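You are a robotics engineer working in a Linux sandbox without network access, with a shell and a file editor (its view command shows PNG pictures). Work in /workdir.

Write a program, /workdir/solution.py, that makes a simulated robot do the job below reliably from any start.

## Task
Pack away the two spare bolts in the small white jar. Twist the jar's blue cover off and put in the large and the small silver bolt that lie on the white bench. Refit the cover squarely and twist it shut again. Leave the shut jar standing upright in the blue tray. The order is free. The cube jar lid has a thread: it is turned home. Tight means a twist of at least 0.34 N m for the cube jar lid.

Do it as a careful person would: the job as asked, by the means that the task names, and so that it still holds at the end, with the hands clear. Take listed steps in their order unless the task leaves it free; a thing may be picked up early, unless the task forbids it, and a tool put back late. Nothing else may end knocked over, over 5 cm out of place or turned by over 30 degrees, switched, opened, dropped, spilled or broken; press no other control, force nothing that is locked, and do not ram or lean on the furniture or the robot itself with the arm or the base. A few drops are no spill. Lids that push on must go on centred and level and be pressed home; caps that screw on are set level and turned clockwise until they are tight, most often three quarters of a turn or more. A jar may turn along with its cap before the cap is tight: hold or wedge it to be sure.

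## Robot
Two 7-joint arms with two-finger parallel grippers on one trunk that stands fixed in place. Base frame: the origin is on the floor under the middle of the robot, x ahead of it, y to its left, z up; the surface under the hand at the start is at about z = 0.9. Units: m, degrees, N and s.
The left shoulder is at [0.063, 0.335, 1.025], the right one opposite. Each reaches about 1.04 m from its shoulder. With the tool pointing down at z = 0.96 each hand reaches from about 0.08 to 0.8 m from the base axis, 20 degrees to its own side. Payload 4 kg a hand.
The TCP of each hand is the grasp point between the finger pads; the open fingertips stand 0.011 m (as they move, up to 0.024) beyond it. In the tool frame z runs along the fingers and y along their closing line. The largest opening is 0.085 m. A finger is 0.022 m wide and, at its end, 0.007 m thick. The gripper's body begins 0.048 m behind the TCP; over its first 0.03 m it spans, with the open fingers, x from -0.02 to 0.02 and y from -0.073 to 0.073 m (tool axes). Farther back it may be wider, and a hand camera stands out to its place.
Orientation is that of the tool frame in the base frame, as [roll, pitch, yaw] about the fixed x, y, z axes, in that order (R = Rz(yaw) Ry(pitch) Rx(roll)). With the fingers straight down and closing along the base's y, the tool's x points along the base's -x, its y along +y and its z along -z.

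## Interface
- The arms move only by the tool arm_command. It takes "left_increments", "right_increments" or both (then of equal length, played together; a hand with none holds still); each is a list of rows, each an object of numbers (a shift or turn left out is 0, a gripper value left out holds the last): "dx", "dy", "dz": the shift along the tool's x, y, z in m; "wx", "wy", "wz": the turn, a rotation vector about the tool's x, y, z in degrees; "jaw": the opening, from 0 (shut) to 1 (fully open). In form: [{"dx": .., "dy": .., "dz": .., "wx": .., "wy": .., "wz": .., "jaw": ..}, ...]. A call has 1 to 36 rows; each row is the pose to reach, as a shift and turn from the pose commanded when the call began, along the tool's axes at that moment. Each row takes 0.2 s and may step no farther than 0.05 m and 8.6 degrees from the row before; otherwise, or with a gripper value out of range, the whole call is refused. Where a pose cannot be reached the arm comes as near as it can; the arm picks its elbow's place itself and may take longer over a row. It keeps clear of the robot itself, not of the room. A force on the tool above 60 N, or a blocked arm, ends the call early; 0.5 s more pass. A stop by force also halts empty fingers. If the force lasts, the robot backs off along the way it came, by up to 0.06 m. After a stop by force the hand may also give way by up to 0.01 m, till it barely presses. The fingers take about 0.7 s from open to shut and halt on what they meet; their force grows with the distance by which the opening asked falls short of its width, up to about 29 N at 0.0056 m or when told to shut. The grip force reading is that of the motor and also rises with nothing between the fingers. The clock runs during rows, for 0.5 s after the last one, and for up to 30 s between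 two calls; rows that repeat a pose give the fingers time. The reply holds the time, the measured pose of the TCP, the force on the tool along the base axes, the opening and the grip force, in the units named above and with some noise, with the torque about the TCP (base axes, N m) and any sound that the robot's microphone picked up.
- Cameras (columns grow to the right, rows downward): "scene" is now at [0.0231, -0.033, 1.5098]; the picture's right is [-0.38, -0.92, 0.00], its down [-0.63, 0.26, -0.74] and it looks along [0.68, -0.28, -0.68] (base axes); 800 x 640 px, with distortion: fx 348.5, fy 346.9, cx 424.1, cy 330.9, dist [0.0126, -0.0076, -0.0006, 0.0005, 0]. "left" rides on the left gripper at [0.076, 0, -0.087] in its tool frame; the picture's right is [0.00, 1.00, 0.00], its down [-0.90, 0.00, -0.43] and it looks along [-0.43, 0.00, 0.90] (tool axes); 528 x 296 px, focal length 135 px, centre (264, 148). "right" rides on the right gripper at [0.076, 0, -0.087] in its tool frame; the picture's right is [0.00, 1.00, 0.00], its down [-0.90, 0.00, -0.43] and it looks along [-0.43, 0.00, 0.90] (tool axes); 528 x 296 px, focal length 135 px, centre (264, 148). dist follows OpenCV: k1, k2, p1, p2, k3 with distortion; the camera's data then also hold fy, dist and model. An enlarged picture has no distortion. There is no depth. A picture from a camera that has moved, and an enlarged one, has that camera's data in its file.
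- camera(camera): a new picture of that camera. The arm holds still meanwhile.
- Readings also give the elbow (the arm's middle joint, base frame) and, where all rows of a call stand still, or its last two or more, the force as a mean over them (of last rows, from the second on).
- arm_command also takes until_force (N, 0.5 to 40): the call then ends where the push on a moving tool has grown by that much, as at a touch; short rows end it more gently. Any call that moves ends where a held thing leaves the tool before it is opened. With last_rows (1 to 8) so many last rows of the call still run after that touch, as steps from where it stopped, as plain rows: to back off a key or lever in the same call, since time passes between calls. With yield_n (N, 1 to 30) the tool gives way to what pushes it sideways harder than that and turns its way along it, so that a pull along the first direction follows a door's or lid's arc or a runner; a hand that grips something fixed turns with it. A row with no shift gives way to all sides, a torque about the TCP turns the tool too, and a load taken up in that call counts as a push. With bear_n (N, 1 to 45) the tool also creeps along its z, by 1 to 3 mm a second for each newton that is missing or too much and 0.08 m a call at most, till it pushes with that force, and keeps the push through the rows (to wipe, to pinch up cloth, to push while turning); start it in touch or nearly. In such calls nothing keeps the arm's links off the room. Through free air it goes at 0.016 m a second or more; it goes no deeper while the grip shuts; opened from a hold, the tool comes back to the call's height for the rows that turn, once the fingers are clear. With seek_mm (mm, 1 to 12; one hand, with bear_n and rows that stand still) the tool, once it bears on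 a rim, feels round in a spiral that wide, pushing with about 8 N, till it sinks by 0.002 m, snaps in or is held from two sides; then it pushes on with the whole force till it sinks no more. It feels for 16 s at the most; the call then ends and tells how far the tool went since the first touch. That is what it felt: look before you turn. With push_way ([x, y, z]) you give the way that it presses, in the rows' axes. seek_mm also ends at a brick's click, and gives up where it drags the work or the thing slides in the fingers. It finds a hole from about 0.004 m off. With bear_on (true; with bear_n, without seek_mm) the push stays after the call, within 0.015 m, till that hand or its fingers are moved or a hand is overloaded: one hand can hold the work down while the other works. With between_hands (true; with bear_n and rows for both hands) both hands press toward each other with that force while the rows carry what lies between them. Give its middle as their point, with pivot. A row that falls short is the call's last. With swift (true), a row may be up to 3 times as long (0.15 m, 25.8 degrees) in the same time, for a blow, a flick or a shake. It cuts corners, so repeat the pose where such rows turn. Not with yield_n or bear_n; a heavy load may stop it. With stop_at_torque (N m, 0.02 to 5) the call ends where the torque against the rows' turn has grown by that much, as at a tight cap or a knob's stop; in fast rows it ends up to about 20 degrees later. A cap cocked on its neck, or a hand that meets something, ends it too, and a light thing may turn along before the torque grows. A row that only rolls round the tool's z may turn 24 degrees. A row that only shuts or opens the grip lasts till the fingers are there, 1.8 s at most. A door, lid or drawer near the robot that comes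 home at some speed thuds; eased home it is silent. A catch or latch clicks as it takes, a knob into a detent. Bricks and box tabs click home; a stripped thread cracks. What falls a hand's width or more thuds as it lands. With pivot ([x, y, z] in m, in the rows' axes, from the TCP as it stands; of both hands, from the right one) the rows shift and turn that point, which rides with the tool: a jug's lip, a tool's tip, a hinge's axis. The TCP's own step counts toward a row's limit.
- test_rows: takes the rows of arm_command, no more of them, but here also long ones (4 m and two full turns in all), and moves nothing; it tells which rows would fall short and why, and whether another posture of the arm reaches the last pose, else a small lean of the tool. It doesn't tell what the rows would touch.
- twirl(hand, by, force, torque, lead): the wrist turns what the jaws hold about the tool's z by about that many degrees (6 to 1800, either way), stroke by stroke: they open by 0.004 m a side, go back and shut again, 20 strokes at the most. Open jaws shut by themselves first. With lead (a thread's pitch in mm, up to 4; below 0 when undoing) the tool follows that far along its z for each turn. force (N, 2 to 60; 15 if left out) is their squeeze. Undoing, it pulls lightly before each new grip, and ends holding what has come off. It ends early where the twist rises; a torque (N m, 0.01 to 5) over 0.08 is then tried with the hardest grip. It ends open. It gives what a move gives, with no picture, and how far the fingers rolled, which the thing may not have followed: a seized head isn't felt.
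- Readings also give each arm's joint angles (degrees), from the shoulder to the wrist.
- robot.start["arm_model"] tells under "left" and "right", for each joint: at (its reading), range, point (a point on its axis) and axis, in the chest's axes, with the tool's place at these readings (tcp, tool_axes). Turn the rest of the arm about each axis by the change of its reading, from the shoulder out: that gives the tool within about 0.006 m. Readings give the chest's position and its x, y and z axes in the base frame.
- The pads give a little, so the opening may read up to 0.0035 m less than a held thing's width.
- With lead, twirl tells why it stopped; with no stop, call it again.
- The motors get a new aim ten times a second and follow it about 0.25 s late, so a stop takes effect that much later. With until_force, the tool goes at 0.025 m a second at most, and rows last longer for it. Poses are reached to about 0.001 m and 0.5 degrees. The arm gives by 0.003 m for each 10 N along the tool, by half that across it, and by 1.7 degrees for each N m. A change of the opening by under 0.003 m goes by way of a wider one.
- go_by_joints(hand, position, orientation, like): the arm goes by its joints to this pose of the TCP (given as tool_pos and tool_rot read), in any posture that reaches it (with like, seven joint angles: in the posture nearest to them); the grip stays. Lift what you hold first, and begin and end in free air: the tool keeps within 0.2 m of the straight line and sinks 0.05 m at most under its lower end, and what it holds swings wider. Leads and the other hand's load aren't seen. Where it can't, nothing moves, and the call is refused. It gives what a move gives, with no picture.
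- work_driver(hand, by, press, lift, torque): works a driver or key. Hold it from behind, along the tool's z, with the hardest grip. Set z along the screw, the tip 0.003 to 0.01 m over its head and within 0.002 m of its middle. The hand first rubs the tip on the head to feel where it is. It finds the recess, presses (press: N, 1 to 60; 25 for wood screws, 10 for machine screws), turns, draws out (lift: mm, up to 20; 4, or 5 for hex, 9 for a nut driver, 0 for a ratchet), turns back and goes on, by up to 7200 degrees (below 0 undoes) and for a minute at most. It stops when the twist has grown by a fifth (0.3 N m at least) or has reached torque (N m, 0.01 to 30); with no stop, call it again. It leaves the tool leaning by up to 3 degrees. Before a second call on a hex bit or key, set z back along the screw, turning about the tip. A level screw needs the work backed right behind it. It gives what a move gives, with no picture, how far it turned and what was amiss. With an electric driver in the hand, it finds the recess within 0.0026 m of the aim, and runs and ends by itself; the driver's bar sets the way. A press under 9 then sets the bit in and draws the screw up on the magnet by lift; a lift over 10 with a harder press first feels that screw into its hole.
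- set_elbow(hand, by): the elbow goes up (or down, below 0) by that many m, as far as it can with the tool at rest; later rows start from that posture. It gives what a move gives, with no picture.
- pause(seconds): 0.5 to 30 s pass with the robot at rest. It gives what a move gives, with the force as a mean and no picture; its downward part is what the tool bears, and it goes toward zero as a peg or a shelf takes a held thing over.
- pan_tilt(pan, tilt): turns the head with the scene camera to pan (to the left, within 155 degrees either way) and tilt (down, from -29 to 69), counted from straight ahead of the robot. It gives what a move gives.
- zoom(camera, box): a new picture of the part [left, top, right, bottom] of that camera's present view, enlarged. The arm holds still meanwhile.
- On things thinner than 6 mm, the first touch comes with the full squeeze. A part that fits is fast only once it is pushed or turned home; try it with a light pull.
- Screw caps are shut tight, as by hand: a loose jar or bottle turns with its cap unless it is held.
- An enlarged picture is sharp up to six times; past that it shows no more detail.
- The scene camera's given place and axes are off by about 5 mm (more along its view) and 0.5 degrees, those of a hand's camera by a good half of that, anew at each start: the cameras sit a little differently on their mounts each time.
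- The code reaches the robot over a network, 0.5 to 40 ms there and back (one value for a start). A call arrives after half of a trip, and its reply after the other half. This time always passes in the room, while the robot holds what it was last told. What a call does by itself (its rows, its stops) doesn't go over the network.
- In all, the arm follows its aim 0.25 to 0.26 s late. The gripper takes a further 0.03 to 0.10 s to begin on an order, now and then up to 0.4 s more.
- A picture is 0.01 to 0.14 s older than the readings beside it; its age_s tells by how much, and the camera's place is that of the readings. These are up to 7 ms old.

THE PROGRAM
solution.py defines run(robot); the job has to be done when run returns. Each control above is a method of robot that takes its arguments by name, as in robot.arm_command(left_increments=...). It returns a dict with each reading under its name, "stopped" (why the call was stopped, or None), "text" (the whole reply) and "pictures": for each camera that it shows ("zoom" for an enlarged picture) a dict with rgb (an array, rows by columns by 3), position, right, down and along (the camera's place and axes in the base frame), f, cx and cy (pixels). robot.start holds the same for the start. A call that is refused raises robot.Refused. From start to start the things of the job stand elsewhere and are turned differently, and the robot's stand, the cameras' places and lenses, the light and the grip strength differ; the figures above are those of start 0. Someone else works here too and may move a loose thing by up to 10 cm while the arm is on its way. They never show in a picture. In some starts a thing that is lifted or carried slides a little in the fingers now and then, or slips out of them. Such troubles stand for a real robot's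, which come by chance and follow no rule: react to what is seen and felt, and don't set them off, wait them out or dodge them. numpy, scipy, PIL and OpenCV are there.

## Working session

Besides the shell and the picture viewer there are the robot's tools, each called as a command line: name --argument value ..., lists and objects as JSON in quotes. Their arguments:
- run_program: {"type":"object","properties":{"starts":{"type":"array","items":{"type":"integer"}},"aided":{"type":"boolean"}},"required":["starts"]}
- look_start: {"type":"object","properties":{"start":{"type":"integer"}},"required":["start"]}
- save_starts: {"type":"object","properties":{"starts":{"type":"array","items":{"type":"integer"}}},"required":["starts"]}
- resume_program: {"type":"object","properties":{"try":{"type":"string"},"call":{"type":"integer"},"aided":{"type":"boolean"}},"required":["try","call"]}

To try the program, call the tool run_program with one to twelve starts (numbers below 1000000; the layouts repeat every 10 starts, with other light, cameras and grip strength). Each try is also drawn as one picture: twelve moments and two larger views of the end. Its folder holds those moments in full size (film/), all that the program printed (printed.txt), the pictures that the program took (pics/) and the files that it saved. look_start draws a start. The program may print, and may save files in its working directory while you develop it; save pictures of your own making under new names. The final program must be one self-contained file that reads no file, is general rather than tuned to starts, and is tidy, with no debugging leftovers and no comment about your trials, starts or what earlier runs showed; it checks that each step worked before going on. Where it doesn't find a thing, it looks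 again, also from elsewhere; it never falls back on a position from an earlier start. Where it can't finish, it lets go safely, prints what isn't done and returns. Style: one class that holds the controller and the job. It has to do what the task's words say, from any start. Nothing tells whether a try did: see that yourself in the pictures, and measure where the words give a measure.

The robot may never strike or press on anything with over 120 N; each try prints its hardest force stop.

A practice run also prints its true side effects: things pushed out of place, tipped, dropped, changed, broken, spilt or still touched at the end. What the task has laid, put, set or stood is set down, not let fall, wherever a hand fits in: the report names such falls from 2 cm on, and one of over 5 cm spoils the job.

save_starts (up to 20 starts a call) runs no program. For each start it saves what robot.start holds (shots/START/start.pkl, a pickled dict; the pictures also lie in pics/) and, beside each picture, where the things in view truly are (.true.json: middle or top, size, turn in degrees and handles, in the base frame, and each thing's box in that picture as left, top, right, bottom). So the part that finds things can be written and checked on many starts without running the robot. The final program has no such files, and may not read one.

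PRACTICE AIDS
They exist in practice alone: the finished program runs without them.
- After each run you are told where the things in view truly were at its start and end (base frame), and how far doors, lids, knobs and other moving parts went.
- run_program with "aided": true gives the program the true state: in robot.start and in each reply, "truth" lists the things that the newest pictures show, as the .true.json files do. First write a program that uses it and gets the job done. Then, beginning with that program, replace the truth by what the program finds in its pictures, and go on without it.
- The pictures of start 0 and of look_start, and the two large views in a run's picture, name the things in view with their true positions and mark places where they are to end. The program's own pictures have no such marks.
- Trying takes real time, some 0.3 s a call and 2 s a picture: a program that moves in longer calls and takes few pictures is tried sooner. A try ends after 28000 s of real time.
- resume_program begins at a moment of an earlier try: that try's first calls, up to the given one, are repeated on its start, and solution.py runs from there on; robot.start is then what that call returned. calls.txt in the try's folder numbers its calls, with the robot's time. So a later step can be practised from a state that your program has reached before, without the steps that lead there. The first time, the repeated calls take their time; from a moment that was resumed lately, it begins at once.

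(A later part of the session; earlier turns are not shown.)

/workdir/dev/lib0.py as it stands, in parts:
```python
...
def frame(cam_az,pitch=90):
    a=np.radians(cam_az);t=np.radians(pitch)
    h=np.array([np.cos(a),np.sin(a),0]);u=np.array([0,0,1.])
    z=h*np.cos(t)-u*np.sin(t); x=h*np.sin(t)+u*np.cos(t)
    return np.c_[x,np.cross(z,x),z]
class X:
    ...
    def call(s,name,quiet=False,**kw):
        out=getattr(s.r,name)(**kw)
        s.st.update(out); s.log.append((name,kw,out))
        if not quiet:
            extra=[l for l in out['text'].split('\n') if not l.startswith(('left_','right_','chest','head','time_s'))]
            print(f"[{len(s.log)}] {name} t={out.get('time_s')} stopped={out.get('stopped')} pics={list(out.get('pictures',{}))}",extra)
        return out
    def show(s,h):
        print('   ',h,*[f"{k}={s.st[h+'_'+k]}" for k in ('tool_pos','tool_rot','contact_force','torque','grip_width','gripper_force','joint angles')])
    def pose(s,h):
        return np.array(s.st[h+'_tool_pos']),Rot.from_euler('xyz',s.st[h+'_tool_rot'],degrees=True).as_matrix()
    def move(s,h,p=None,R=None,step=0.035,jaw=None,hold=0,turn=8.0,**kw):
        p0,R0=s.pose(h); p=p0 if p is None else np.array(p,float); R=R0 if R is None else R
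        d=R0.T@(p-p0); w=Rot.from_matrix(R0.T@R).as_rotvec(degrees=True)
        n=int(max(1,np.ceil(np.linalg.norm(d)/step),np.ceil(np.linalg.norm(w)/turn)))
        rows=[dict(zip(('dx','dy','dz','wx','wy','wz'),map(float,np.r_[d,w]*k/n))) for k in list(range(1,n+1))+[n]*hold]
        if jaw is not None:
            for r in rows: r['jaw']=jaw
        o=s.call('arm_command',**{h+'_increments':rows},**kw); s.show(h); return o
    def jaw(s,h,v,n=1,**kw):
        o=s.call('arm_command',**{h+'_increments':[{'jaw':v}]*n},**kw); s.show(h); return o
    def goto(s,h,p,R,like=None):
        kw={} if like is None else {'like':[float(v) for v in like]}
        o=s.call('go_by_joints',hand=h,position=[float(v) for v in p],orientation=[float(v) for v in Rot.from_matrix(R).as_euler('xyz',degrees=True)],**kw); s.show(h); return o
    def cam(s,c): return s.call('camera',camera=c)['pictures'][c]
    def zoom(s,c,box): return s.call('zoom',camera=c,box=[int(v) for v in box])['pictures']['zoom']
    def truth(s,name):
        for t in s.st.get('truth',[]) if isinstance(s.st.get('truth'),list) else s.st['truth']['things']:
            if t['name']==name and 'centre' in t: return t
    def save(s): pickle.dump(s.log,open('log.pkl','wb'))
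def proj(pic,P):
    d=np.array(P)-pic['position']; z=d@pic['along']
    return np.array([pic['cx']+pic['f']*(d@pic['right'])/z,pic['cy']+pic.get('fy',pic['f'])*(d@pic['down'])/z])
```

View /workdir/pics/a.png

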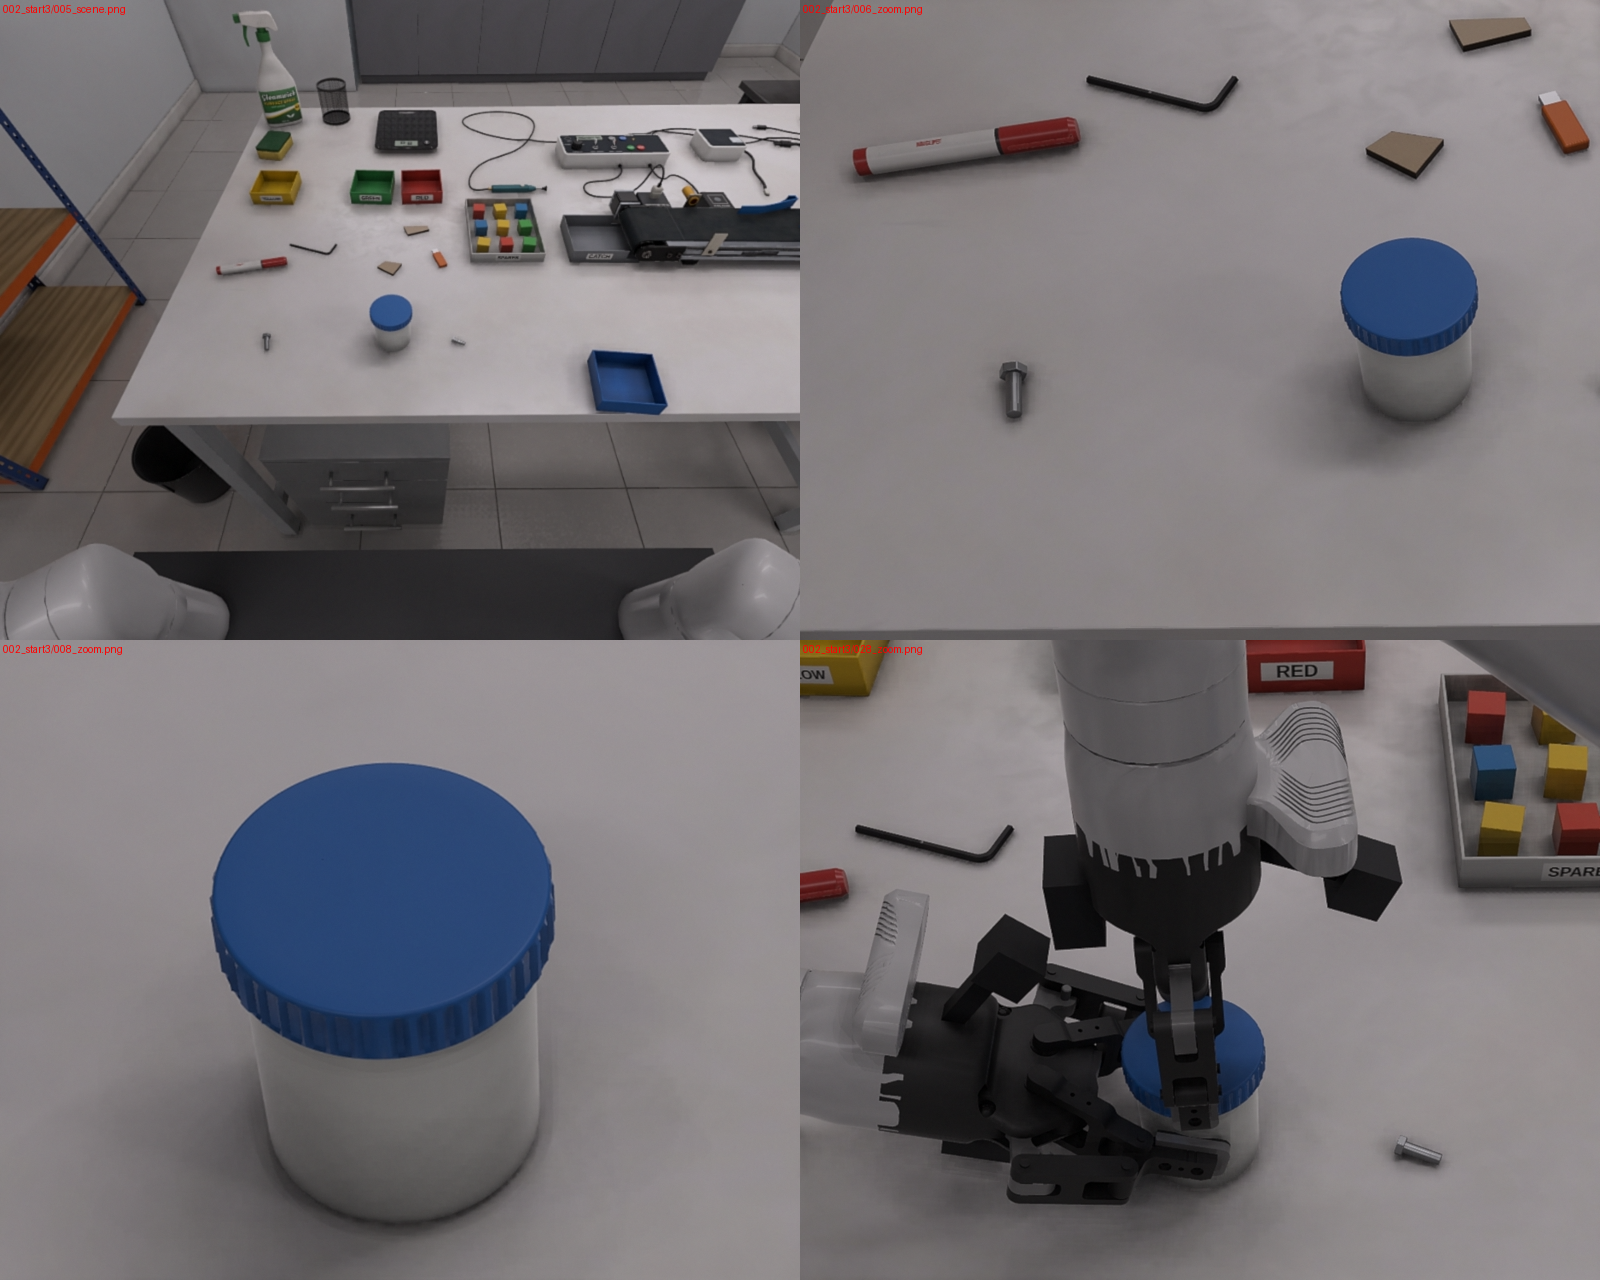

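View /workdir/pics/b.png

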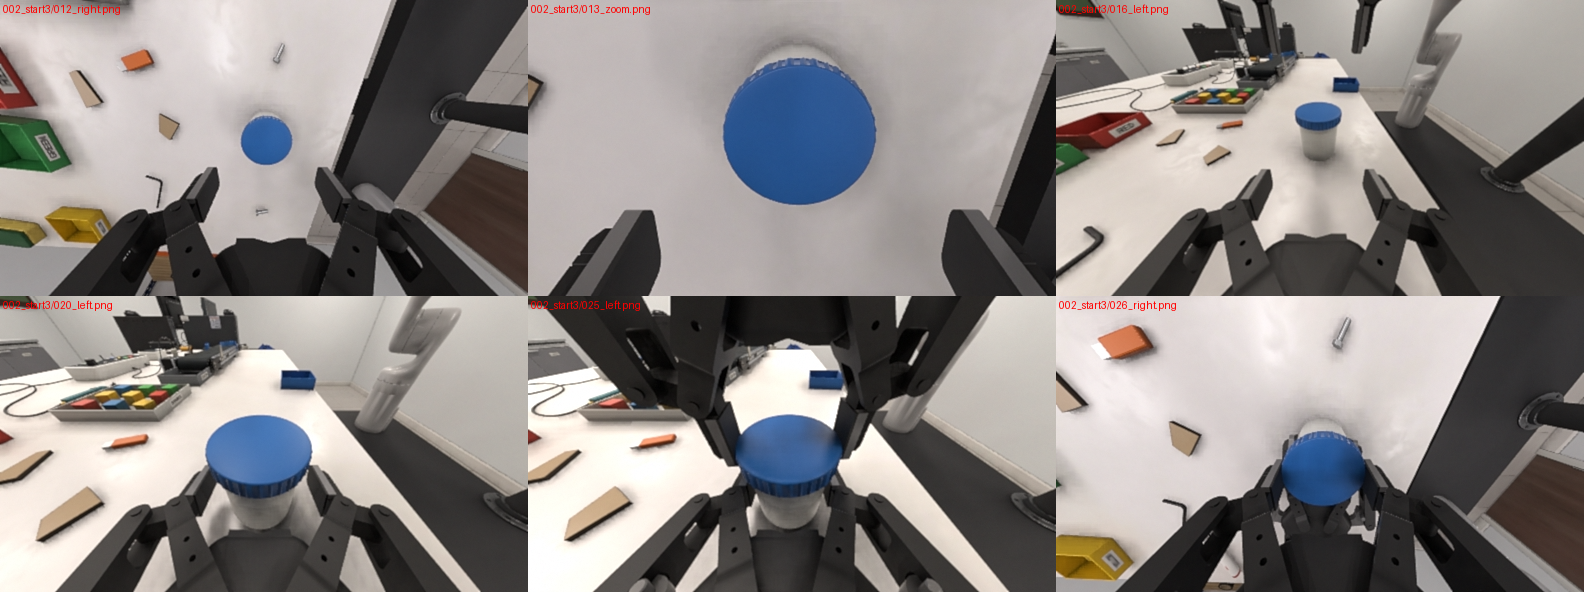

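```bash
cd /workdir/dev; cat > e2.py <<'E'
def run(robot):
    x=X(robot)
    try:
        x.call('pause',seconds=0.5); x.show('right'); x.show('left')
        p,R=x.pose('right')
        x.jaw('right',0.92)
        x.move('right',p,frame(-125))
        x.jaw('right',0)
        az=-125
        for k in range(5):
            for j in range(4):
                az+=18
                x.move('right',None,frame(az),turn=6,hold=2); x.show('left')
            x.cam('left'); print(x.truth('cube jar lid'),x.truth('cube jar'))
            p,R=x.pose('right')
            x.move('right',p+[0,0,0.004],step=0.001,until_force=4)
            x.move('right',p,step=0.002)
            x.jaw('right',0.92)
            az=-125
            x.move('right',None,frame(az),turn=20)
            x.jaw('right',0)
    finally: x.save()
E
cat lib0.py e2.py > ../solution.py
```

```text
(no output)
```

resume_program --try "002_start3" --call 20 --aided true

```text
start 3: the program ran to its end; ended at 111 s after 54 calls; force stops 0; side effects: cube jar is still touched; cube jar/cap is still touched; picture: runs/003_start3/film.png
truly, at the start (base frame, m): cube jar middle [0.47, 0.05, 0.938], turned -90.0 degrees; large bolt middle [0.46, 0.27, 0.907], turned -168.0 degrees; small bolt middle [0.46, -0.064, 0.905], turned -111.0 degrees; blue tray top [0.369, -0.321, 0.902], turned -5.0 degrees; cube jar lid middle [0.47, 0.05, 0.971], turned -90.0 degrees; blue tray middle [0.369, -0.321, 0.916], turned -5.0 degrees; fibreboard offcut middle [0.653, 0.063, 0.903], turned -125.0 degrees; usb stick middle [0.676, -0.035, 0.904], turned -70.0 degrees; yellow cube middle [0.7, -0.128, 0.915], turned -102.0 degrees; red cube middle [0.7, -0.175, 0.915], turned -89.0 degrees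; green cube middle [0.7, -0.222, 0.915], turned -100.0 degrees; marker pen middle [0.65, 0.34, 0.909], turned -78.0 degrees
truly, at the end (base frame, m): cube jar middle [0.473, 0.048, 0.938], turned -90.0 degrees; large bolt middle [0.46, 0.27, 0.907], turned -168.0 degrees; small bolt middle [0.46, -0.064, 0.905], turned -111.0 degrees; blue tray top [0.369, -0.321, 0.902], turned -5.0 degrees; cube jar lid middle [0.474, 0.047, 0.976], turned -81.0 degrees; fibreboard offcut middle [0.653, 0.063, 0.903], turned -125.0 degrees; usb stick middle [0.676, -0.035, 0.904], turned -70.0 degrees; yellow cube middle [0.7, -0.128, 0.915], turned -102.0 degrees; hex key middle [0.72, 0.23, 0.902], turned -110.0 degrees; fibreboard offcut middle [0.773, 0.011, 0.903], turned -70.0 degrees; red cube middle [0.7, -0.175, 0.915], turned -89.0 degrees; blue cube middle [0.758, -0.128, 0.915], turned -87.0 degrees; marker pen middle [0.65, 0.34, 0.909], turned -78.0 degrees; green cube middle [0.7, -0.222, 0.915], turned -100.0 degrees; yellow cube middle [0.758, -0.175, 0.915], turned -98.0 degrees; spares tray middle [0.76, -0.175, 0.912], turned -90.0 degrees
  right tool_pos=[0.4699, 0.0524, 0.9945] tool_rot=[179.8, -0.1, -52.9] contact_force=[-3.5, -0.2, 0.6] torque=[-0.01, 0.05, 0.0] grip_width=0.0689 gripper_force=34.5 joint angles=[70.4, 46.3, 62.5, 65.1, -39.7, 89.5, -69.8]
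    left tool_pos=[0.471, 0.0536, 0.9357] tool_rot=[179.6, -75.0, -89.2] contact_force=[3.7, -0.5, 1.3] torque=[-0.04, 0.15, -0.01] grip_width=0.0592 gripper_force=34.7 joint angles=[-36.2, 61.9, -51.5, 112.9, -56.7, 38.3, 144.2]
[49] camera t=None stopped=None pics=['left'] ['taken']
{'name': 'cube jar lid', 'centre': [0.472, 0.05, 0.975], 'size': [0.069, 0.069, 0.014], 'yaw': -85.0, 'tilt': 0, 'foot_top_z': [0.968, 0.982]} {'name': 'cube jar', 'centre': [0.471, 0.05, 0.938], 'size': [0.062, 0.06, 0.075], 'yaw': -90.0, 'tilt': 0, 'foot_top_z': [0.9, 0.975]}
[50] arm_command t=105.6 stopped=None pics=[] ["right joints allow a turn about the tool's z of: [120.0, -270.0]"]
    right tool_pos=[0.4704, 0.052, 0.9976] tool_rot=[179.8, -0.1, -53.0] contact_force=[-4.0, -0.4, -0.3] torque=[0.02, 0.05, -0.02] grip_width=0.0689 gripper_force=34.6 joint angles=[70.3, 46.1, 62.5, 64.7, -39.6, 89.9, -70.0]
[51] arm_command t=106.5 stopped=None pics=[] ["right joints allow a turn about the tool's z of: [120.0, -270.0]"]
    right tool_pos=[0.4694, 0.0521, 0.9955] tool_rot=[179.8, -0.2, -53.0] contact_force=[-3.6, -0.7, -0.3] torque=[0.02, 0.1, 0.0] grip_width=0.0689 gripper_force=34.1 joint angles=[70.6, 46.1, 62.5, 65.2, -39.5, 89.5, -70.0]
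[52] arm_command t=107.4 stopped=None pics=[] ["right joints allow a turn about the tool's z of: [120.0, -270.0]"]
    right tool_pos=[0.4706, 0.052, 0.9953] tool_rot=[179.8, -0.1, -53.0] contact_force=[0.3, -0.7, 0.3] torque=[0.02, -0.02, 0.0] grip_width=0.0785 gripper_force=0.1 joint angles=[70.3, 46.2, 62.4, 64.9, -39.6, 89.6, -69.9]
[53] arm_command t=109.2 stopped=None pics=[] ["right joints allow a turn about the tool's z of: [40.0, -350.0]"]
    right tool_pos=[0.4709, 0.0527, 0.9959] tool_rot=[-179.8, 0.2, -125.3] contact_force=[0.0, 0.3, 0.5] torque=[-0.02, 0.02, 0.0] grip_width=0.0785 gripper_force=0.1 joint angles=[74.3, 52.7, 79.0, 65.6, -51.7, 96.1, -135.5]
[54] arm_command t=110.9 stopped=None pics=[] ["right joints allow a turn about the tool's z of: [40.0, -350.0]"]
    right tool_pos=[0.4645, 0.0583, 1.0053] tool_rot=[-179.9, 0.5, -124.8] contact_force=[-12.4, 6.8, 16.8] torque=[-0.13, -0.13, -0.14] grip_width=0.0368 gripper_force=29.2 joint angles=[74.9, 51.9, 79.0, 64.8, -51.4, 96.9, -136.2]
```

```bash
cd /workdir; grep -v "^\[" runs/003_start3/printed.txt | sed 's/contact_force/F/;s/tool_//g;s/gripper_force/gf/;s/joint angles.*//;s/.size.*yaw.: \(.*\), .tilt.*cube jar.*/ \1/' | cut -c1-170 | head -48; grep "lid" runs/003_start3/printed.txt | cut -c1-150
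```

```text
    right pos=[0.4691, 0.0505, 0.9814] rot=[179.9, -0.1, -85.0] F=[0.2, -0.6, -0.1] torque=[0.02, 0.02, 0.0] grip_width=0.0684 gf=34.7 
    left pos=[0.4693, 0.0531, 0.9355] rot=[-179.8, -75.0, -90.1] F=[-0.5, -0.4, -0.2] torque=[-0.02, 0.01, 0.0] grip_width=0.0592 gf=34.8 
    right pos=[0.4691, 0.0505, 0.9814] rot=[-180.0, -0.1, -85.0] F=[0.1, -1.5, -0.2] torque=[0.01, -0.01, 0.01] grip_width=0.0783 gf=0.0 
    right pos=[0.4695, 0.0506, 0.9817] rot=[-180.0, 0.0, -125.0] F=[-1.0, 0.4, -0.9] torque=[0.04, -0.02, 0.0] grip_width=0.0783 gf=0.0 
    right pos=[0.4699, 0.0503, 0.9822] rot=[179.9, 0.0, -125.0] F=[-0.9, 0.2, 0.4] torque=[-0.04, 0.02, 0.01] grip_width=0.0687 gf=34.3 
    right pos=[0.4703, 0.0507, 0.9823] rot=[179.9, 0.0, -107.7] F=[-0.4, 0.4, 2.4] torque=[0.0, -0.03, -0.3] grip_width=0.0687 gf=34.3 
    left pos=[0.4698, 0.0534, 0.9355] rot=[-179.9, -75.0, -89.4] F=[0.8, 0.2, -0.2] torque=[0.02, 0.03, 0.33] grip_width=0.0592 gf=34.1 
    right pos=[0.4695, 0.0505, 0.9826] rot=[179.9, 0.0, -88.3] F=[-1.0, -0.7, 2.4] torque=[-0.02, 0.09, -0.07] grip_width=0.0687 gf=34.7 
    left pos=[0.4694, 0.0532, 0.9355] rot=[-179.9, -75.0, -89.9] F=[0.8, 0.5, -0.4] torque=[0.02, 0.03, 0.07] grip_width=0.0592 gf=34.6 
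    right pos=[0.4699, 0.0508, 0.9828] rot=[179.9, -0.1, -71.0] F=[-2.4, 0.9, 1.2] torque=[0.02, 0.07, -0.03] grip_width=0.0687 gf=34.2 
    left pos=[0.47, 0.0534, 0.9355] rot=[-180.0, -75.0, -89.7] F=[2.2, -0.6, 0.5] torque=[0.03, 0.04, 0.1] grip_width=0.0592 gf=34.6 
    right pos=[0.4696, 0.0506, 0.983] rot=[180.0, -0.1, -52.8] F=[-2.1, -0.4, 2.7] torque=[-0.06, 0.11, -0.05] grip_width=0.0687 gf=34.0 
    left pos=[0.47, 0.0534, 0.9355] rot=[-179.6, -75.0, -90.1] F=[2.7, 0.3, -0.1] torque=[0.0, 0.05, 0.08] grip_width=0.0592 gf=34.2 
{'name': 'cube jar lid', 'centre': [0.47, 0.05, 0.972],  -18.0
    right pos=[0.4689, 0.0503, 0.984] rot=[-180.0, -0.2, -52.9] F=[-2.2, 0.4, -3.3] torque=[-0.01, 0.15, 0.01] grip_width=0.0687 gf=34.5 
    right pos=[0.4694, 0.0509, 0.984] rot=[180.0, -0.2, -52.8] F=[-2.0, 0.0, -3.1] torque=[-0.04, 0.15, -0.05] grip_width=0.0687 gf=34.1 
    right pos=[0.4695, 0.0506, 0.9843] rot=[179.9, -0.1, -52.9] F=[-0.2, 0.3, -1.2] torque=[0.01, -0.02, 0.01] grip_width=0.0789 gf=0.0 
    right pos=[0.4707, 0.0513, 0.9853] rot=[-179.6, 0.3, -125.0] F=[0.1, 0.3, -0.2] torque=[-0.02, -0.05, -0.02] grip_width=0.0789 gf=0.1 
    right pos=[0.4704, 0.0508, 0.9854] rot=[-179.8, 0.2, -124.9] F=[-1.0, -1.3, 2.5] torque=[0.01, 0.04, -0.02] grip_width=0.069 gf=35.0 
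    right pos=[0.4704, 0.051, 0.9855] rot=[-179.8, 0.3, -107.3] F=[-1.8, 1.1, 0.8] torque=[-0.01, 0.02, -0.05] grip_width=0.069 gf=34.8 
    left pos=[0.4697, 0.0531, 0.9354] rot=[179.8, -75.0, -89.6] F=[1.2, -0.3, 0.3] torque=[0.03, 0.06, 0.03] grip_width=0.0592 gf=34.6 
    right pos=[0.4704, 0.0509, 0.9858] rot=[179.8, 0.2, -88.6] F=[-3.1, 1.9, 2.5] torque=[0.04, -0.14, -0.09] grip_width=0.069 gf=35.3 
    left pos=[0.4699, 0.053, 0.9355] rot=[178.8, -75.0, -88.5] F=[2.7, -0.8, 0.5] torque=[0.03, 0.22, 0.06] grip_width=0.0592 gf=34.7 
    right pos=[0.4701, 0.0514, 0.986] rot=[179.9, -0.1, -71.0] F=[-2.4, -0.5, 2.2] torque=[0.21, -0.14, -0.07] grip_width=0.069 gf=34.7 
    left pos=[0.4701, 0.0533, 0.9355] rot=[179.3, -75.2, -89.1] F=[3.1, -0.3, -0.6] torque=[-0.18, 0.17, 0.06] grip_width=0.0592 gf=34.5 
    right pos=[0.4695, 0.051, 0.9863] rot=[-180.0, 0.1, -53.0] F=[-2.8, 0.3, 1.9] torque=[0.02, 0.0, -0.06] grip_width=0.069 gf=34.1 
    left pos=[0.4704, 0.0535, 0.9356] rot=[179.5, -75.1, -89.2] F=[3.5, -0.6, -0.2] torque=[-0.02, 0.1, 0.06] grip_width=0.0592 gf=34.4 
{'name': 'cube jar lid', 'centre': [0.47, 0.05, 0.973],  54.0
    right pos=[0.4691, 0.0507, 0.9868] rot=[179.9, 0.0, -53.0] F=[-2.5, 0.4, -1.9] torque=[0.06, -0.01, -0.08] grip_width=0.069 gf=34.7 
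    right pos=[0.4695, 0.0509, 0.9865] rot=[179.9, 0.1, -53.0] F=[-3.4, 0.3, -0.8] torque=[0.07, 0.0, -0.05] grip_width=0.069 gf=34.5 
    right pos=[0.4717, 0.0512, 0.9871] rot=[179.9, 0.1, -53.0] F=[-0.2, 0.0, -0.5] torque=[-0.02, -0.02, -0.02] grip_width=0.0784 gf=0.0 
    right pos=[0.4708, 0.0524, 0.9884] rot=[-179.7, 0.0, -125.3] F=[0.0, -0.6, 0.7] torque=[0.01, -0.01, 0.04] grip_width=0.0784 gf=0.0 
    right pos=[0.4709, 0.0518, 0.9886] rot=[-179.9, -0.1, -125.2] F=[-1.6, -1.1, 0.2] torque=[-0.01, 0.03, 0.01] grip_width=0.0691 gf=35.4 
    right pos=[0.4709, 0.0522, 0.9888] rot=[179.9, -0.1, -107.0] F=[-2.3, 0.2, -0.6] torque=[-0.03, 0.02, -0.08] grip_width=0.0691 gf=34.3 
    left pos=[0.4699, 0.0535, 0.9356] rot=[179.5, -75.0, -89.2] F=[2.4, 0.3, -0.9] torque=[0.01, 0.1, 0.04] grip_width=0.0592 gf=34.4 
    right pos=[0.4701, 0.0518, 0.989] rot=[-179.8, 0.0, -89.0] F=[-2.9, 0.3, 1.4] torque=[-0.07, 0.18, -0.07] grip_width=0.0691 gf=35.0 
    left pos=[0.4701, 0.0532, 0.9355] rot=[-179.9, -75.0, -89.8] F=[3.0, 0.5, 0.3] torque=[0.06, -0.04, 0.12] grip_width=0.0592 gf=34.8 
    right pos=[0.4698, 0.0519, 0.9893] rot=[-180.0, 0.0, -71.2] F=[-4.1, 0.6, 2.1] torque=[0.0, 0.05, -0.03] grip_width=0.0691 gf=34.8 
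    left pos=[0.4704, 0.0534, 0.9355] rot=[179.7, -75.0, -89.4] F=[4.2, 0.4, -0.4] torque=[-0.02, 0.07, 0.06] grip_width=0.0592 gf=34.3 
    right pos=[0.4695, 0.0515, 0.9894] rot=[-180.0, 0.3, -53.0] F=[-3.6, 1.9, 1.1] torque=[-0.06, -0.01, -0.05] grip_width=0.0691 gf=34.6 
    left pos=[0.4705, 0.0532, 0.9357] rot=[179.3, -74.9, -89.0] F=[3.8, -1.4, 1.2] torque=[0.04, 0.13, 0.08] grip_width=0.0592 gf=34.9 
{'name': 'cube jar lid', 'centre': [0.471, 0.05, 0.974],  126.0
    right pos=[0.4693, 0.0512, 0.9901] rot=[-180.0, 0.1, -52.9] F=[-2.7, -0.2, -2.4] torque=[0.01, 0.1, -0.06] grip_width=0.0691 gf=34.8 
    right pos=[0.4697, 0.0516, 0.99] rot=[-180.0, 0.1, -52.9] F=[-3.7, 0.1, -1.5] torque=[0.01, 0.06, -0.02] grip_width=0.0691 gf=34.6 
    right pos=[0.4691, 0.0513, 0.9896] rot=[-180.0, 0.1, -52.9] F=[-0.3, 1.0, 0.4] torque=[0.03, 0.01, 0.01] grip_width=0.0785 gf=0.0 
    right pos=[0.472, 0.0511, 0.9914] rot=[-179.6, 0.2, -125.2] F=[0.7, 0.8, -0.7] torque=[0.03, 0.03, -0.02] grip_width=0.0785 gf=0.0 
    right pos=[0.4712, 0.0517, 0.9922] rot=[179.8, 0.0, -125.1] F=[-2.5, 0.5, 3.3] torque=[0.02, 0.05, 0.02] grip_width=0.0688 gf=34.5 
    right pos=[0.4701, 0.0514, 0.9925] rot=[-179.9, 0.0, -106.8] F=[-2.1, 1.5, 3.2] torque=[0.05, 0.24, -0.03] grip_width=0.0688 gf=34.3 
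{'name': 'cube jar lid', 'centre': [0.47, 0.05, 0.972], 'size': [0.069, 0.069, 0.014], 'yaw': -18.0, 'tilt': 0, 'foot_top_z': [0.965, 0.979]} {'name':
{'name': 'cube jar lid', 'centre': [0.47, 0.05, 0.973], 'size': [0.069, 0.069, 0.014], 'yaw': 54.0, 'tilt': 0, 'foot_top_z': [0.966, 0.98]} {'name': '
{'name': 'cube jar lid', 'centre': [0.471, 0.05, 0.974], 'size': [0.069, 0.069, 0.014], 'yaw': 126.0, 'tilt': 0, 'foot_top_z': [0.967, 0.981]} {'name'
{'name': 'cube jar lid', 'centre': [0.471, 0.05, 0.975], 'size': [0.069, 0.069, 0.014], 'yaw': -162.0, 'tilt': 0, 'foot_top_z': [0.967, 0.982]} {'name
{'name': 'cube jar lid', 'centre': [0.472, 0.05, 0.975], 'size': [0.069, 0.069, 0.014], 'yaw': -85.0, 'tilt': 0, 'foot_top_z': [0.968, 0.982]} {'name'
```

```bash
cd /workdir/dev; cat > e3.py <<'E'
def run(robot):
    x=X(robot)
    try:
        x.call('pause',seconds=0.5); x.show('right'); x.show('left')
        for k in range(3):
            o=x.call('twirl',hand='right',by=-540,lead=-4,force=30,torque=1.0); x.show('right'); x.show('left')
            x.cam('left'); print(x.truth('cube jar lid'),x.truth('cube jar'))
            if x.st['right_gripper_force']>5: break
        p,R=x.pose('right')
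        x.move('right',p+[0,0,0.03],step=0.003,until_force=6)
        c=x.cam('left'); print(x.truth('cube jar lid'),x.truth('cube jar'))
        x.zoom('left',[164,60,364,240])
        x.move('right',[0.47,-0.15,1.05],frame(-85))
        c=x.cam('left'); print(x.truth('cube jar lid'),x.truth('cube jar'))
        x.zoom('left',[164,90,364,240])
        x.call('pan_tilt',pan=0,tilt=52)
        p=x.cam('scene');c=proj(p,[0.47,0.05,0.95]); x.zoom('scene',[c[0]-60,c[1]-50,c[0]+60,c[1]+50])
    finally: x.save()
E
cat lib0.py e3.py > ../solution.py
```

```text
(no output)
```

resume_program --try "002_start3" --call 20 --aided true

```text
start 3: the program ran to its end; ended at 80 s after 16 calls; force stops 0; side effects: cube jar is still touched; picture: runs/004_start3/film.png
truly, at the start (base frame, m): cube jar middle [0.47, 0.05, 0.938], turned -90.0 degrees; large bolt middle [0.46, 0.27, 0.907], turned -168.0 degrees; small bolt middle [0.46, -0.064, 0.905], turned -111.0 degrees; blue tray top [0.369, -0.321, 0.902], turned -5.0 degrees; cube jar lid middle [0.47, 0.05, 0.971], turned -90.0 degrees; blue tray middle [0.369, -0.321, 0.916], turned -5.0 degrees; fibreboard offcut middle [0.653, 0.063, 0.903], turned -125.0 degrees; usb stick middle [0.676, -0.035, 0.904], turned -70.0 degrees; yellow cube middle [0.7, -0.128, 0.915], turned -102.0 degrees; red cube middle [0.7, -0.175, 0.915], turned -89.0 degrees; green cube middle [0.7, -0.222, 0.915], turned -100.0 degrees; marker pen middle [0.65, 0.34, 0.909], turned -78.0 degrees
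truly, at the end (base frame, m): cube jar middle [0.469, 0.05, 0.938], turned -90.0 degrees; large bolt middle [0.46, 0.27, 0.907], turned -168.0 degrees; small bolt middle [0.46, -0.064, 0.905], turned -111.0 degrees; blue tray top [0.369, -0.321, 0.902], turned -5.0 degrees; cube jar lid middle [0.469, 0.049, 0.973], turned -21.0 degrees; fibreboard offcut middle [0.653, 0.063, 0.903], turned -125.0 degrees; usb stick middle [0.676, -0.035, 0.904], turned -70.0 degrees; blue tray middle [0.369, -0.321, 0.916], turned -5.0 degrees; yellow cube middle [0.7, -0.128, 0.915], turned -102.0 degrees; red cube middle [0.7, -0.175, 0.915], turned -89.0 degrees; green cube middle [0.7, -0.222, 0.915], turned -100.0 degrees; hex key middle [0.72, 0.23, 0.902], turned -110.0 degrees; fibreboard offcut middle [0.773, 0.011, 0.903], turned -70.0 degrees; blue cube middle [0.758, -0.128, 0.915], turned -87.0 degrees; yellow cube middle [0.758, -0.175, 0.915], turned -98.0 degrees; spares tray middle [0.76, -0.175, 0.912], turned -90.0 degrees
ool_pos=[0.508, 0.0647, 1.0031] tool_rot=[-173.5, 4.4, 38.9] contact_force=[0.0, -0.3, 1.0] torque=[-0.01, 0.01, -0.01] grip_width=0.0 gripper_force=28.4 joint angles=[32.7, 47.6, -15.2, 43.7, 4.3, 93.7, -4.7]
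    left tool_pos=[0.4692, 0.0538, 0.9356] tool_rot=[-179.9, -75.1, -89.7] contact_force=[-0.7, 2.5, 0.5] torque=[-0.08, 0.04, 0.06] grip_width=0.0592 gripper_force=34.3 joint angles=[-36.3, 61.9, -51.6, 113.2, -56.7, 38.2, 144.5]
[7] camera t=None stopped=None pics=['left'] ['taken']
{'name': 'cube jar lid', 'centre': [0.47, 0.049, 0.973], 'size': [0.069, 0.069, 0.014], 'yaw': -21.0, 'tilt': 1, 'foot_top_z': [0.965, 0.981]} {'name': 'cube jar', 'centre': [0.469, 0.05, 0.938], 'size': [0.062, 0.06, 0.075], 'yaw': -90.0, 'tilt': 1, 'foot_top_z': [0.9, 0.976]}
[8] arm_command t=74.8 stopped=None pics=[] ["right joints allow a turn about the tool's z of: [180.0, -190.0]"]
    right tool_pos=[0.509, 0.0642, 1.0335] tool_rot=[-173.5, 4.4, 38.8] contact_force=[0.3, 0.9, -0.3] torque=[0.04, 0.01, 0.01] grip_width=0.0 gripper_force=28.2 joint angles=[33.3, 47.8, -15.0, 37.7, 4.2, 99.3, -4.7]
[9] camera t=None stopped=None pics=['left'] ['taken']
{'name': 'cube jar lid', 'centre': [0.469, 0.049, 0.973], 'size': [0.069, 0.069, 0.014], 'yaw': -21.0, 'tilt': 1, 'foot_top_z': [0.965, 0.981]} {'name': 'cube jar', 'centre': [0.469, 0.05, 0.938], 'size': [0.062, 0.06, 0.075], 'yaw': -90.0, 'tilt': 1, 'foot_top_z': [0.9, 0.976]}
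[10] zoom t=None stopped=None pics=['zoom'] ['1.64 times; it has an f, cx and cy of its own']
[11] arm_command t=78.6 stopped=None pics=[] ["right joints allow a turn about the tool's z of: [80.0, -340.0]"]
    right tool_pos=[0.4683, -0.1517, 1.0497] tool_rot=[180.0, -0.1, -85.1] contact_force=[0.1, -0.5, 0.0] torque=[0.07, 0.02, -0.05] grip_width=0.0 gripper_force=28.4 joint angles=[32.4, 19.1, 12.7, 82.8, -4.1, 78.6, -104.6]
[12] camera t=None stopped=None pics=['left'] ['taken']
{'name': 'cube jar lid', 'centre': [0.469, 0.049, 0.973], 'size': [0.069, 0.069, 0.014], 'yaw': -21.0, 'tilt': 1, 'foot_top_z': [0.965, 0.981]} {'name': 'cube jar', 'centre': [0.469, 0.05, 0.938], 'size': [0.062, 0.06, 0.075], 'yaw': -90.0, 'tilt': 1, 'foot_top_z': [0.9, 0.976]}
[13] zoom t=None stopped=None pics=['zoom'] ['1.97 times; it has an f, cx and cy of its own']
[14] pan_tilt t=79.7 stopped=None pics=[] []
[15] camera t=None stopped=None pics=['scene'] ['taken']
[16] zoom t=None stopped=None pics=['zoom'] ['6.37 times; it has an f, cx and cy of its own']
```

```bash
cd /workdir; head -14 runs/004_start3/printed.txt | cut -c1-700
```

```text
[1] pause t=38.9 stopped=None pics=[] []
    right tool_pos=[0.4691, 0.0505, 0.9814] tool_rot=[179.9, -0.1, -85.0] contact_force=[0.2, -0.6, -0.1] torque=[0.02, 0.02, 0.0] grip_width=0.0684 gripper_force=34.7 joint angles=[49.7, 37.0, 13.5, 66.4, -8.2, 77.6, -122.1]
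    left tool_pos=[0.4693, 0.0531, 0.9355] tool_rot=[-179.8, -75.0, -90.1] contact_force=[-0.5, -0.4, -0.2] torque=[-0.02, 0.01, 0.0] grip_width=0.0592 gripper_force=34.8 joint angles=[-36.1, 61.9, -51.5, 113.0, -56.5, 38.4, 144.3]
[2] twirl t=55.6 stopped=the twist at the wrist rose to the torque asked for pics=[] ['fingers rolled: -75.0', 'strokes: 3', 'stopped: the twist at the wrist rose to the torque asked for']
    right tool_pos=[0.4954, 0.0491, 0.9838] tool_rot=[-180.0, 4.9, 8.6] contact_force=[4.5, -4.0, -3.3] torque=[-0.09, 0.19, -0.26] grip_width=0.0829 gripper_force=0.1 joint angles=[36.2, 43.6, -8.1, 53.8, 2.8, 87.0, -33.9]
    left tool_pos=[0.468, 0.0538, 0.9371] tool_rot=[-176.2, -75.1, -92.9] contact_force=[-4.3, 3.1, 3.5] torque=[-0.1, -0.53, 0.3] grip_width=0.0592 gripper_force=34.7 joint angles=[-37.0, 62.1, -52.5, 114.1, -57.5, 37.0, 146.3]
[3] camera t=None stopped=None pics=['left'] ['taken']
{'name': 'cube jar lid', 'centre': [0.468, 0.05, 0.974], 'size': [0.069, 0.069, 0.014], 'yaw': -20.0, 'tilt': 0, 'foot_top_z': [0.967, 0.981]} {'name': 'cube jar', 'centre': [0.468, 0.05, 0.939], 'size': [0.062, 0.06, 0.075], 'yaw': -89.0, 'tilt': 0, 'foot_top_z': [0.902, 0.977]}
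[4] twirl t=69.3 stopped=the twist at the wrist rose to the torque asked for pics=[] ['fingers rolled: -23.0', 'strokes: 2', 'stopped: the twist at the wrist rose to the torque asked for']
    right tool_pos=[0.5058, 0.0597, 0.9928] tool_rot=[-174.2, 5.0, 38.1] contact_force=[8.1, -2.9, -5.7] torque=[-0.14, 0.19, -0.31] grip_width=0.0735 gripper_force=0.0 joint angles=[32.6, 47.3, -14.9, 46.1, 4.6, 92.1, -5.4]
    left tool_pos=[0.4669, 0.0543, 0.938] tool_rot=[-173.9, -74.9, -95.0] contact_force=[-8.1, 3.4, 6.5] torque=[0.0, -0.88, 0.52] grip_width=0.0592 gripper_force=34.3 joint angles=[-37.3, 62.0, -52.9, 114.7, -57.8, 36.4, 147.0]
[5] camera t=None stopped=None pics=['left'] ['taken']
{'name': 'cube jar lid', 'centre': [0.466, 0.049, 0.975], 'size': [0.069, 0.069, 0.014], 'yaw': -16.0, 'tilt': 2, 'foot_top_z': [0.966, 0.984]} {'name': 'cube jar', 'centre': [0.467, 0.051, 0.94], 'size': [0.062, 0.06, 0.075], 'yaw': -89.0, 'tilt': 2, 'foot_top_z': [0.901, 0.98]}
[6] twirl t=72.0 stopped=the jaws are shut, and hold nothing pics=[] ['fingers rolled: 0.0', 'strokes: 0', 'stopped: the jaws are shut, and hold nothing']
```

```bash
cd /workdir/dev; cat > e4.py <<'E'
def run(robot):
    x=X(robot)
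    try:
        x.call('pause',seconds=0.5)
        x.jaw('right',0.92)
        for sg in (1,-1):
            o=robot.test_rows(right_increments=[{'wz':sg*5.0*k} for k in range(1,25)]); print(o['text'])
        p,R=x.pose('right')
        x.move('right',p+[0,0,0.08])
        x.move('right',[0.45,-0.25,1.1],frame(-30))
        x.jaw('left',1)
        x.move('left',[0.47,0.17,0.965],frame(-90,15))
        x.move('left',[0.47,0.25,1.1],frame(-90,15))
        x.goto('left',[0.36,0.55,1.17],frame(-60),[-30,10,0,80,0,90,90])
        x.call('pan_tilt',pan=0,tilt=5)
        x.goto('right',[0.5,-0.02,1.33],frame(90),[40,30,0,40,0,110,50])
        for az,j in ((90,0.1),(0,0.1),(0,0.0),(0,0.3),(0,1)):
            x.move('right',[0.5,-0.02,1.33],frame(az),jaw=j,hold=5)
            p=x.cam('scene');c=proj(p,[0.5,-0.02,1.4]); x.zoom('scene',[c[0]-110,c[1]-90,c[0]+110,c[1]+90])
            x.cam('right')
    finally: x.save()
E
cat lib0.py e4.py > ../solution.py
```

```text
(no output)
```

resume_program --try "002_start3" --call 20 --aided true

```text
start 3: the program crashed; ended at 53 s after 12 calls; force stops 0; side effects: none; picture: runs/005_start3/film.png
truly, at the start (base frame, m): cube jar middle [0.47, 0.05, 0.938], turned -90.0 degrees; large bolt middle [0.46, 0.27, 0.907], turned -168.0 degrees; small bolt middle [0.46, -0.064, 0.905], turned -111.0 degrees; blue tray top [0.369, -0.321, 0.902], turned -5.0 degrees; cube jar lid middle [0.47, 0.05, 0.971], turned -90.0 degrees; blue tray middle [0.369, -0.321, 0.916], turned -5.0 degrees; fibreboard offcut middle [0.653, 0.063, 0.903], turned -125.0 degrees; usb stick middle [0.676, -0.035, 0.904], turned -70.0 degrees; yellow cube middle [0.7, -0.128, 0.915], turned -102.0 degrees; red cube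 middle [0.7, -0.175, 0.915], turned -89.0 degrees; green cube middle [0.7, -0.222, 0.915], turned -100.0 degrees; marker pen middle [0.65, 0.34, 0.909], turned -78.0 degrees
truly, at the end (base frame, m): cube jar middle [0.469, 0.05, 0.938], turned -90.0 degrees; large bolt middle [0.46, 0.27, 0.907], turned -168.0 degrees; small bolt middle [0.46, -0.064, 0.905], turned -111.0 degrees; blue tray top [0.369, -0.321, 0.902], turned -5.0 degrees; blue tray middle [0.369, -0.321, 0.916], turned -5.0 degrees; red cube middle [0.7, -0.175, 0.915], turned -89.0 degrees; cube jar lid middle [0.469, 0.05, 0.971], turned -90.0 degrees; yellow cube middle [0.7, -0.128, 0.915], turned -102.0 degrees; catch tray middle [0.72, -0.374, 0.916], turned -92.0 degrees; green cube middle [0.758, -0.222, 0.915], turned -85.0 degrees; usb stick middle [0.676, -0.035, 0.904], turned -70.0 degrees; yellow cube middle [0.758, -0.175, 0.915], turned -98.0 degrees; spares tray middle [0.76, -0.175, 0.912], turned -90.0 degrees; blue cube middle [0.758, -0.128, 0.915], turned -87.0 degrees; blue cube middle [0.816, -0.222, 0.915], turned -94.0 degrees; yellow cube middle [0.816, -0.175, 0.915], turned -83.0 degrees
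_pos=[0.4513, -0.25, 1.0995] tool_rot=[-179.9, 0.0, -29.9] contact_force=[0.3, -0.4, 0.6] torque=[-0.04, 0.0, 0.01] grip_width=0.0783 gripper_force=0.1 joint angles=[19.2, 11.6, 10.1, 83.6, -2.1, 84.9, -39.1]
[5] arm_command t=44.9 stopped=None pics=[] ["left joints allow a turn about the tool's z of: [140.0, -330.0]"]
    left tool_pos=[0.4693, 0.0531, 0.9355] tool_rot=[-179.8, -75.0, -90.1] contact_force=[0.2, 0.2, -0.2] torque=[0.0, 0.01, -0.01] grip_width=0.0853 gripper_force=0.0 joint angles=[-36.1, 61.9, -51.5, 113.0, -56.5, 38.4, 144.3]
[6] arm_command t=46.3 stopped=None pics=[] ["left joints allow a turn about the tool's z of: [140.0, -330.0]"]
    left tool_pos=[0.4707, 0.1692, 0.9647] tool_rot=[-179.6, -75.0, -90.1] contact_force=[-0.3, 0.3, 0.3] torque=[0.01, 0.04, -0.03] grip_width=0.0853 gripper_force=0.0 joint angles=[-48.1, 55.4, -46.3, 108.5, -44.8, 56.5, 135.8]
[7] arm_command t=48.0 stopped=None pics=[] ["left joints allow a turn about the tool's z of: [160.0, -310.0]"]
    left tool_pos=[0.4695, 0.2499, 1.0995] tool_rot=[-179.8, -75.0, -90.0] contact_force=[-0.3, -0.1, 0.4] torque=[-0.03, -0.01, -0.02] grip_width=0.0853 gripper_force=0.0 joint angles=[-57.8, 41.5, -48.1, 96.9, -43.0, 79.6, 120.6]
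[8] go_by_joints t=50.9 stopped=None pics=[] []
    left tool_pos=[0.3598, 0.5507, 1.1698] tool_rot=[-179.9, -0.3, -59.8] contact_force=[0.0, 0.8, 0.3] torque=[0.04, -0.03, 0.04] grip_width=0.0853 gripper_force=0.1 joint angles=[-34.9, 8.1, 2.4, 75.0, -0.6, 96.9, 97.0]
[9] pan_tilt t=52.5 stopped=None pics=[] []
Traceback (most recent call last):
  File "solution.py", line 60, in run
    x.goto('right',[0.5,-0.02,1.33],frame(90),[40,30,0,40,0,110,50])
    ~~~~~~^^^^^^^^^^^^^^^^^^^^^^^^^^^^^^^^^^^^^^^^^^^^^^^^^^^^^^^^^^
  File "solution.py", line 35, in goto
    o=s.call('go_by_joints',hand=h,position=[float(v) for v in p],orientation=[float(v) for v in Rot.from_matrix(R).as_euler('xyz',degrees=True)],**kw); s.show(h); return o
  File "solution.py", line 13, in call
    out=getattr(s.r,name)(**kw)
Refused: it found no way there; nothing moved
```

```bash
cd /workdir/dev; head -c 2500 ../runs/005_start3/printed.txt; cat > e4.py <<'E'
def run(robot):
    x=X(robot)
    try:
        x.call('pause',seconds=0.5)
        x.call('pan_tilt',pan=0,tilt=5)
        P=[0.6,0.05,1.45]
        R0=frame(90,0)
        x.goto('right',P,R0)
        for roll,j in ((0,0.1),(90,0.1),(90,0.0),(90,0.3),(90,1)):
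            x.goto('right',P,R0@Rot.from_euler('z',roll,degrees=True).as_matrix())
            x.jaw('right',j)
            p=x.cam('scene');c=proj(p,[0.6,-0.03,1.45]); x.zoom('scene',[c[0]-100,c[1]-80,c[0]+100,c[1]+80])
            x.cam('right')
    finally: x.save()
E
cat lib0.py e4.py > ../solution.py; cat ../runs/005_start3/calls.txt | tail -12
```

```text
[1] pause t=38.9 stopped=None pics=[] []
[2] arm_command t=39.9 stopped=None pics=[] ["right joints allow a turn about the tool's z of: [60.0, -330.0]"]
    right tool_pos=[0.4691, 0.0505, 0.9814] tool_rot=[-180.0, -0.1, -85.0] contact_force=[0.1, -1.5, -0.2] torque=[0.01, -0.01, 0.01] grip_width=0.0783 gripper_force=0.0 joint angles=[49.7, 37.0, 13.5, 66.4, -8.2, 77.6, -122.1]
right hand would fall short: row 19, 20, 21, 22, 23, 24 (row 19: joint 6, 7 at its end (1 is at the shoulder); short by 0.001 m and 4.0 degrees; another posture of the arm reaches the last pose)
every row is in reach
[3] arm_command t=41.1 stopped=None pics=[] ["right joints allow a turn about the tool's z of: [60.0, -330.0]"]
    right tool_pos=[0.4686, 0.0501, 1.0633] tool_rot=[-180.0, -0.1, -85.0] contact_force=[-1.1, 0.6, -1.3] torque=[0.02, -0.03, 0.0] grip_width=0.0783 gripper_force=0.0 joint angles=[49.2, 35.5, 14.0, 54.1, -8.0, 91.2, -123.0]
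[4] arm_command t=43.6 stopped=None pics=[] ["right joints allow a turn about the tool's z of: [140.0, -220.0]"]
    right tool_pos=[0.4513, -0.25, 1.0995] tool_rot=[-179.9, 0.0, -29.9] contact_force=[0.3, -0.4, 0.6] torque=[-0.04, 0.0, 0.01] grip_width=0.0783 gripper_force=0.1 joint angles=[19.2, 11.6, 10.1, 83.6, -2.1, 84.9, -39.1]
[5] arm_command t=44.9 stopped=None pics=[] ["left joints allow a turn about the tool's z of: [140.0, -330.0]"]
    left tool_pos=[0.4693, 0.0531, 0.9355] tool_rot=[-179.8, -75.0, -90.1] contact_force=[0.2, 0.2, -0.2] torque=[0.0, 0.01, -0.01] grip_width=0.0853 gripper_force=0.0 joint angles=[-36.1, 61.9, -51.5, 113.0, -56.5, 38.4, 144.3]
[6] arm_command t=46.3 stopped=None pics=[] ["left joints allow a turn about the tool's z of: [140.0, -330.0]"]
    left tool_pos=[0.4707, 0.1692, 0.9647] tool_rot=[-179.6, -75.0, -90.1] contact_force=[-0.3, 0.3, 0.3] torque=[0.01, 0.04, -0.03] grip_width=0.0853 gripper_force=0.0 joint angles=[-48.1, 55.4, -46.3, 108.5, -44.8, 56.5, 135.8]
[7] arm_command t=48.0 stopped=None pics=[] ["left joints allow a turn about the tool's z of: [160.0, -310.0]"]
    left tool_pos=[0.4695, 0.2499, 1.0995] tool_rot=[-179.8, -75.0, -90.0] contact_force=[-0.3, -0.1, 0.4] torque=[-0.03, -0.01, -0.02] grip_width=0.0853 gripper_force=0.0 joint angles=[-57.8, 41.5, -48.1, 96.9, -43.0, 79.6, 120.6]
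[8] go_by_joints t=50.9 stopped=None pics=[] []
    left tool_pos=[0.3598, 0.5507, 1.1698] tool_rot=[-179.9, -0.3, -59.8] contact_force=[0.0, 0.8, 0.3] torque=[0.04, -0.03, 0.04] grip_width=0.0853 gri20 37.9 s arm_command
21 38.9 s pause
22 39.9 s arm_command
23 39.9 s test_rows
24 40.0 s test_rows
25 41.1 s arm_command
26 43.6 s arm_command
27 44.9 s arm_command
28 46.3 s arm_command
29 48.0 s arm_command
30 50.9 s go_by_joints
31 52.5 s pan_tilt
```

resume_program --try "002_start3" --call 3

```text
start 3: the program crashed; ended at 11 s after 3 calls; force stops 0; side effects: none; picture: runs/006_start3/film.png
truly, at the start (base frame, m): cube jar middle [0.47, 0.05, 0.938], turned -90.0 degrees; large bolt middle [0.46, 0.27, 0.907], turned -168.0 degrees; small bolt middle [0.46, -0.064, 0.905], turned -111.0 degrees; blue tray top [0.369, -0.321, 0.902], turned -5.0 degrees; cube jar lid middle [0.47, 0.05, 0.971], turned -90.0 degrees; blue tray middle [0.369, -0.321, 0.916], turned -5.0 degrees; fibreboard offcut middle [0.653, 0.063, 0.903], turned -125.0 degrees; usb stick middle [0.676, -0.035, 0.904], turned -70.0 degrees; yellow cube middle [0.7, -0.128, 0.915], turned -102.0 degrees; red cube middle [0.7, -0.175, 0.915], turned -89.0 degrees; green cube middle [0.7, -0.222, 0.915], turned -100.0 degrees; marker pen middle [0.65, 0.34, 0.909], turned -78.0 degrees
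truly, at the end (base frame, m): cube jar middle [0.47, 0.05, 0.938], turned -90.0 degrees; large bolt middle [0.46, 0.27, 0.907], turned -168.0 degrees; blue tray top [0.369, -0.321, 0.902], turned -5.0 degrees; blue tray middle [0.369, -0.321, 0.916], turned -5.0 degrees; belt conveyor middle [0.735, -0.752, 0.941], turned -92.0 degrees; marker pen middle [0.65, 0.34, 0.909], turned -78.0 degrees
[1] pause t=9.4 stopped=None pics=[] []
[2] pan_tilt t=11.0 stopped=None pics=[] []
Traceback (most recent call last):
  File "solution.py", line 52, in run
    x.goto('right',P,R0)
    ~~~~~~^^^^^^^^^^^^^^
  File "solution.py", line 35, in goto
    o=s.call('go_by_joints',hand=h,position=[float(v) for v in p],orientation=[float(v) for v in Rot.from_matrix(R).as_euler('xyz',degrees=True)],**kw); s.show(h); return o
  File "solution.py", line 13, in call
    out=getattr(s.r,name)(**kw)
Refused: it found no way there; nothing moved
```

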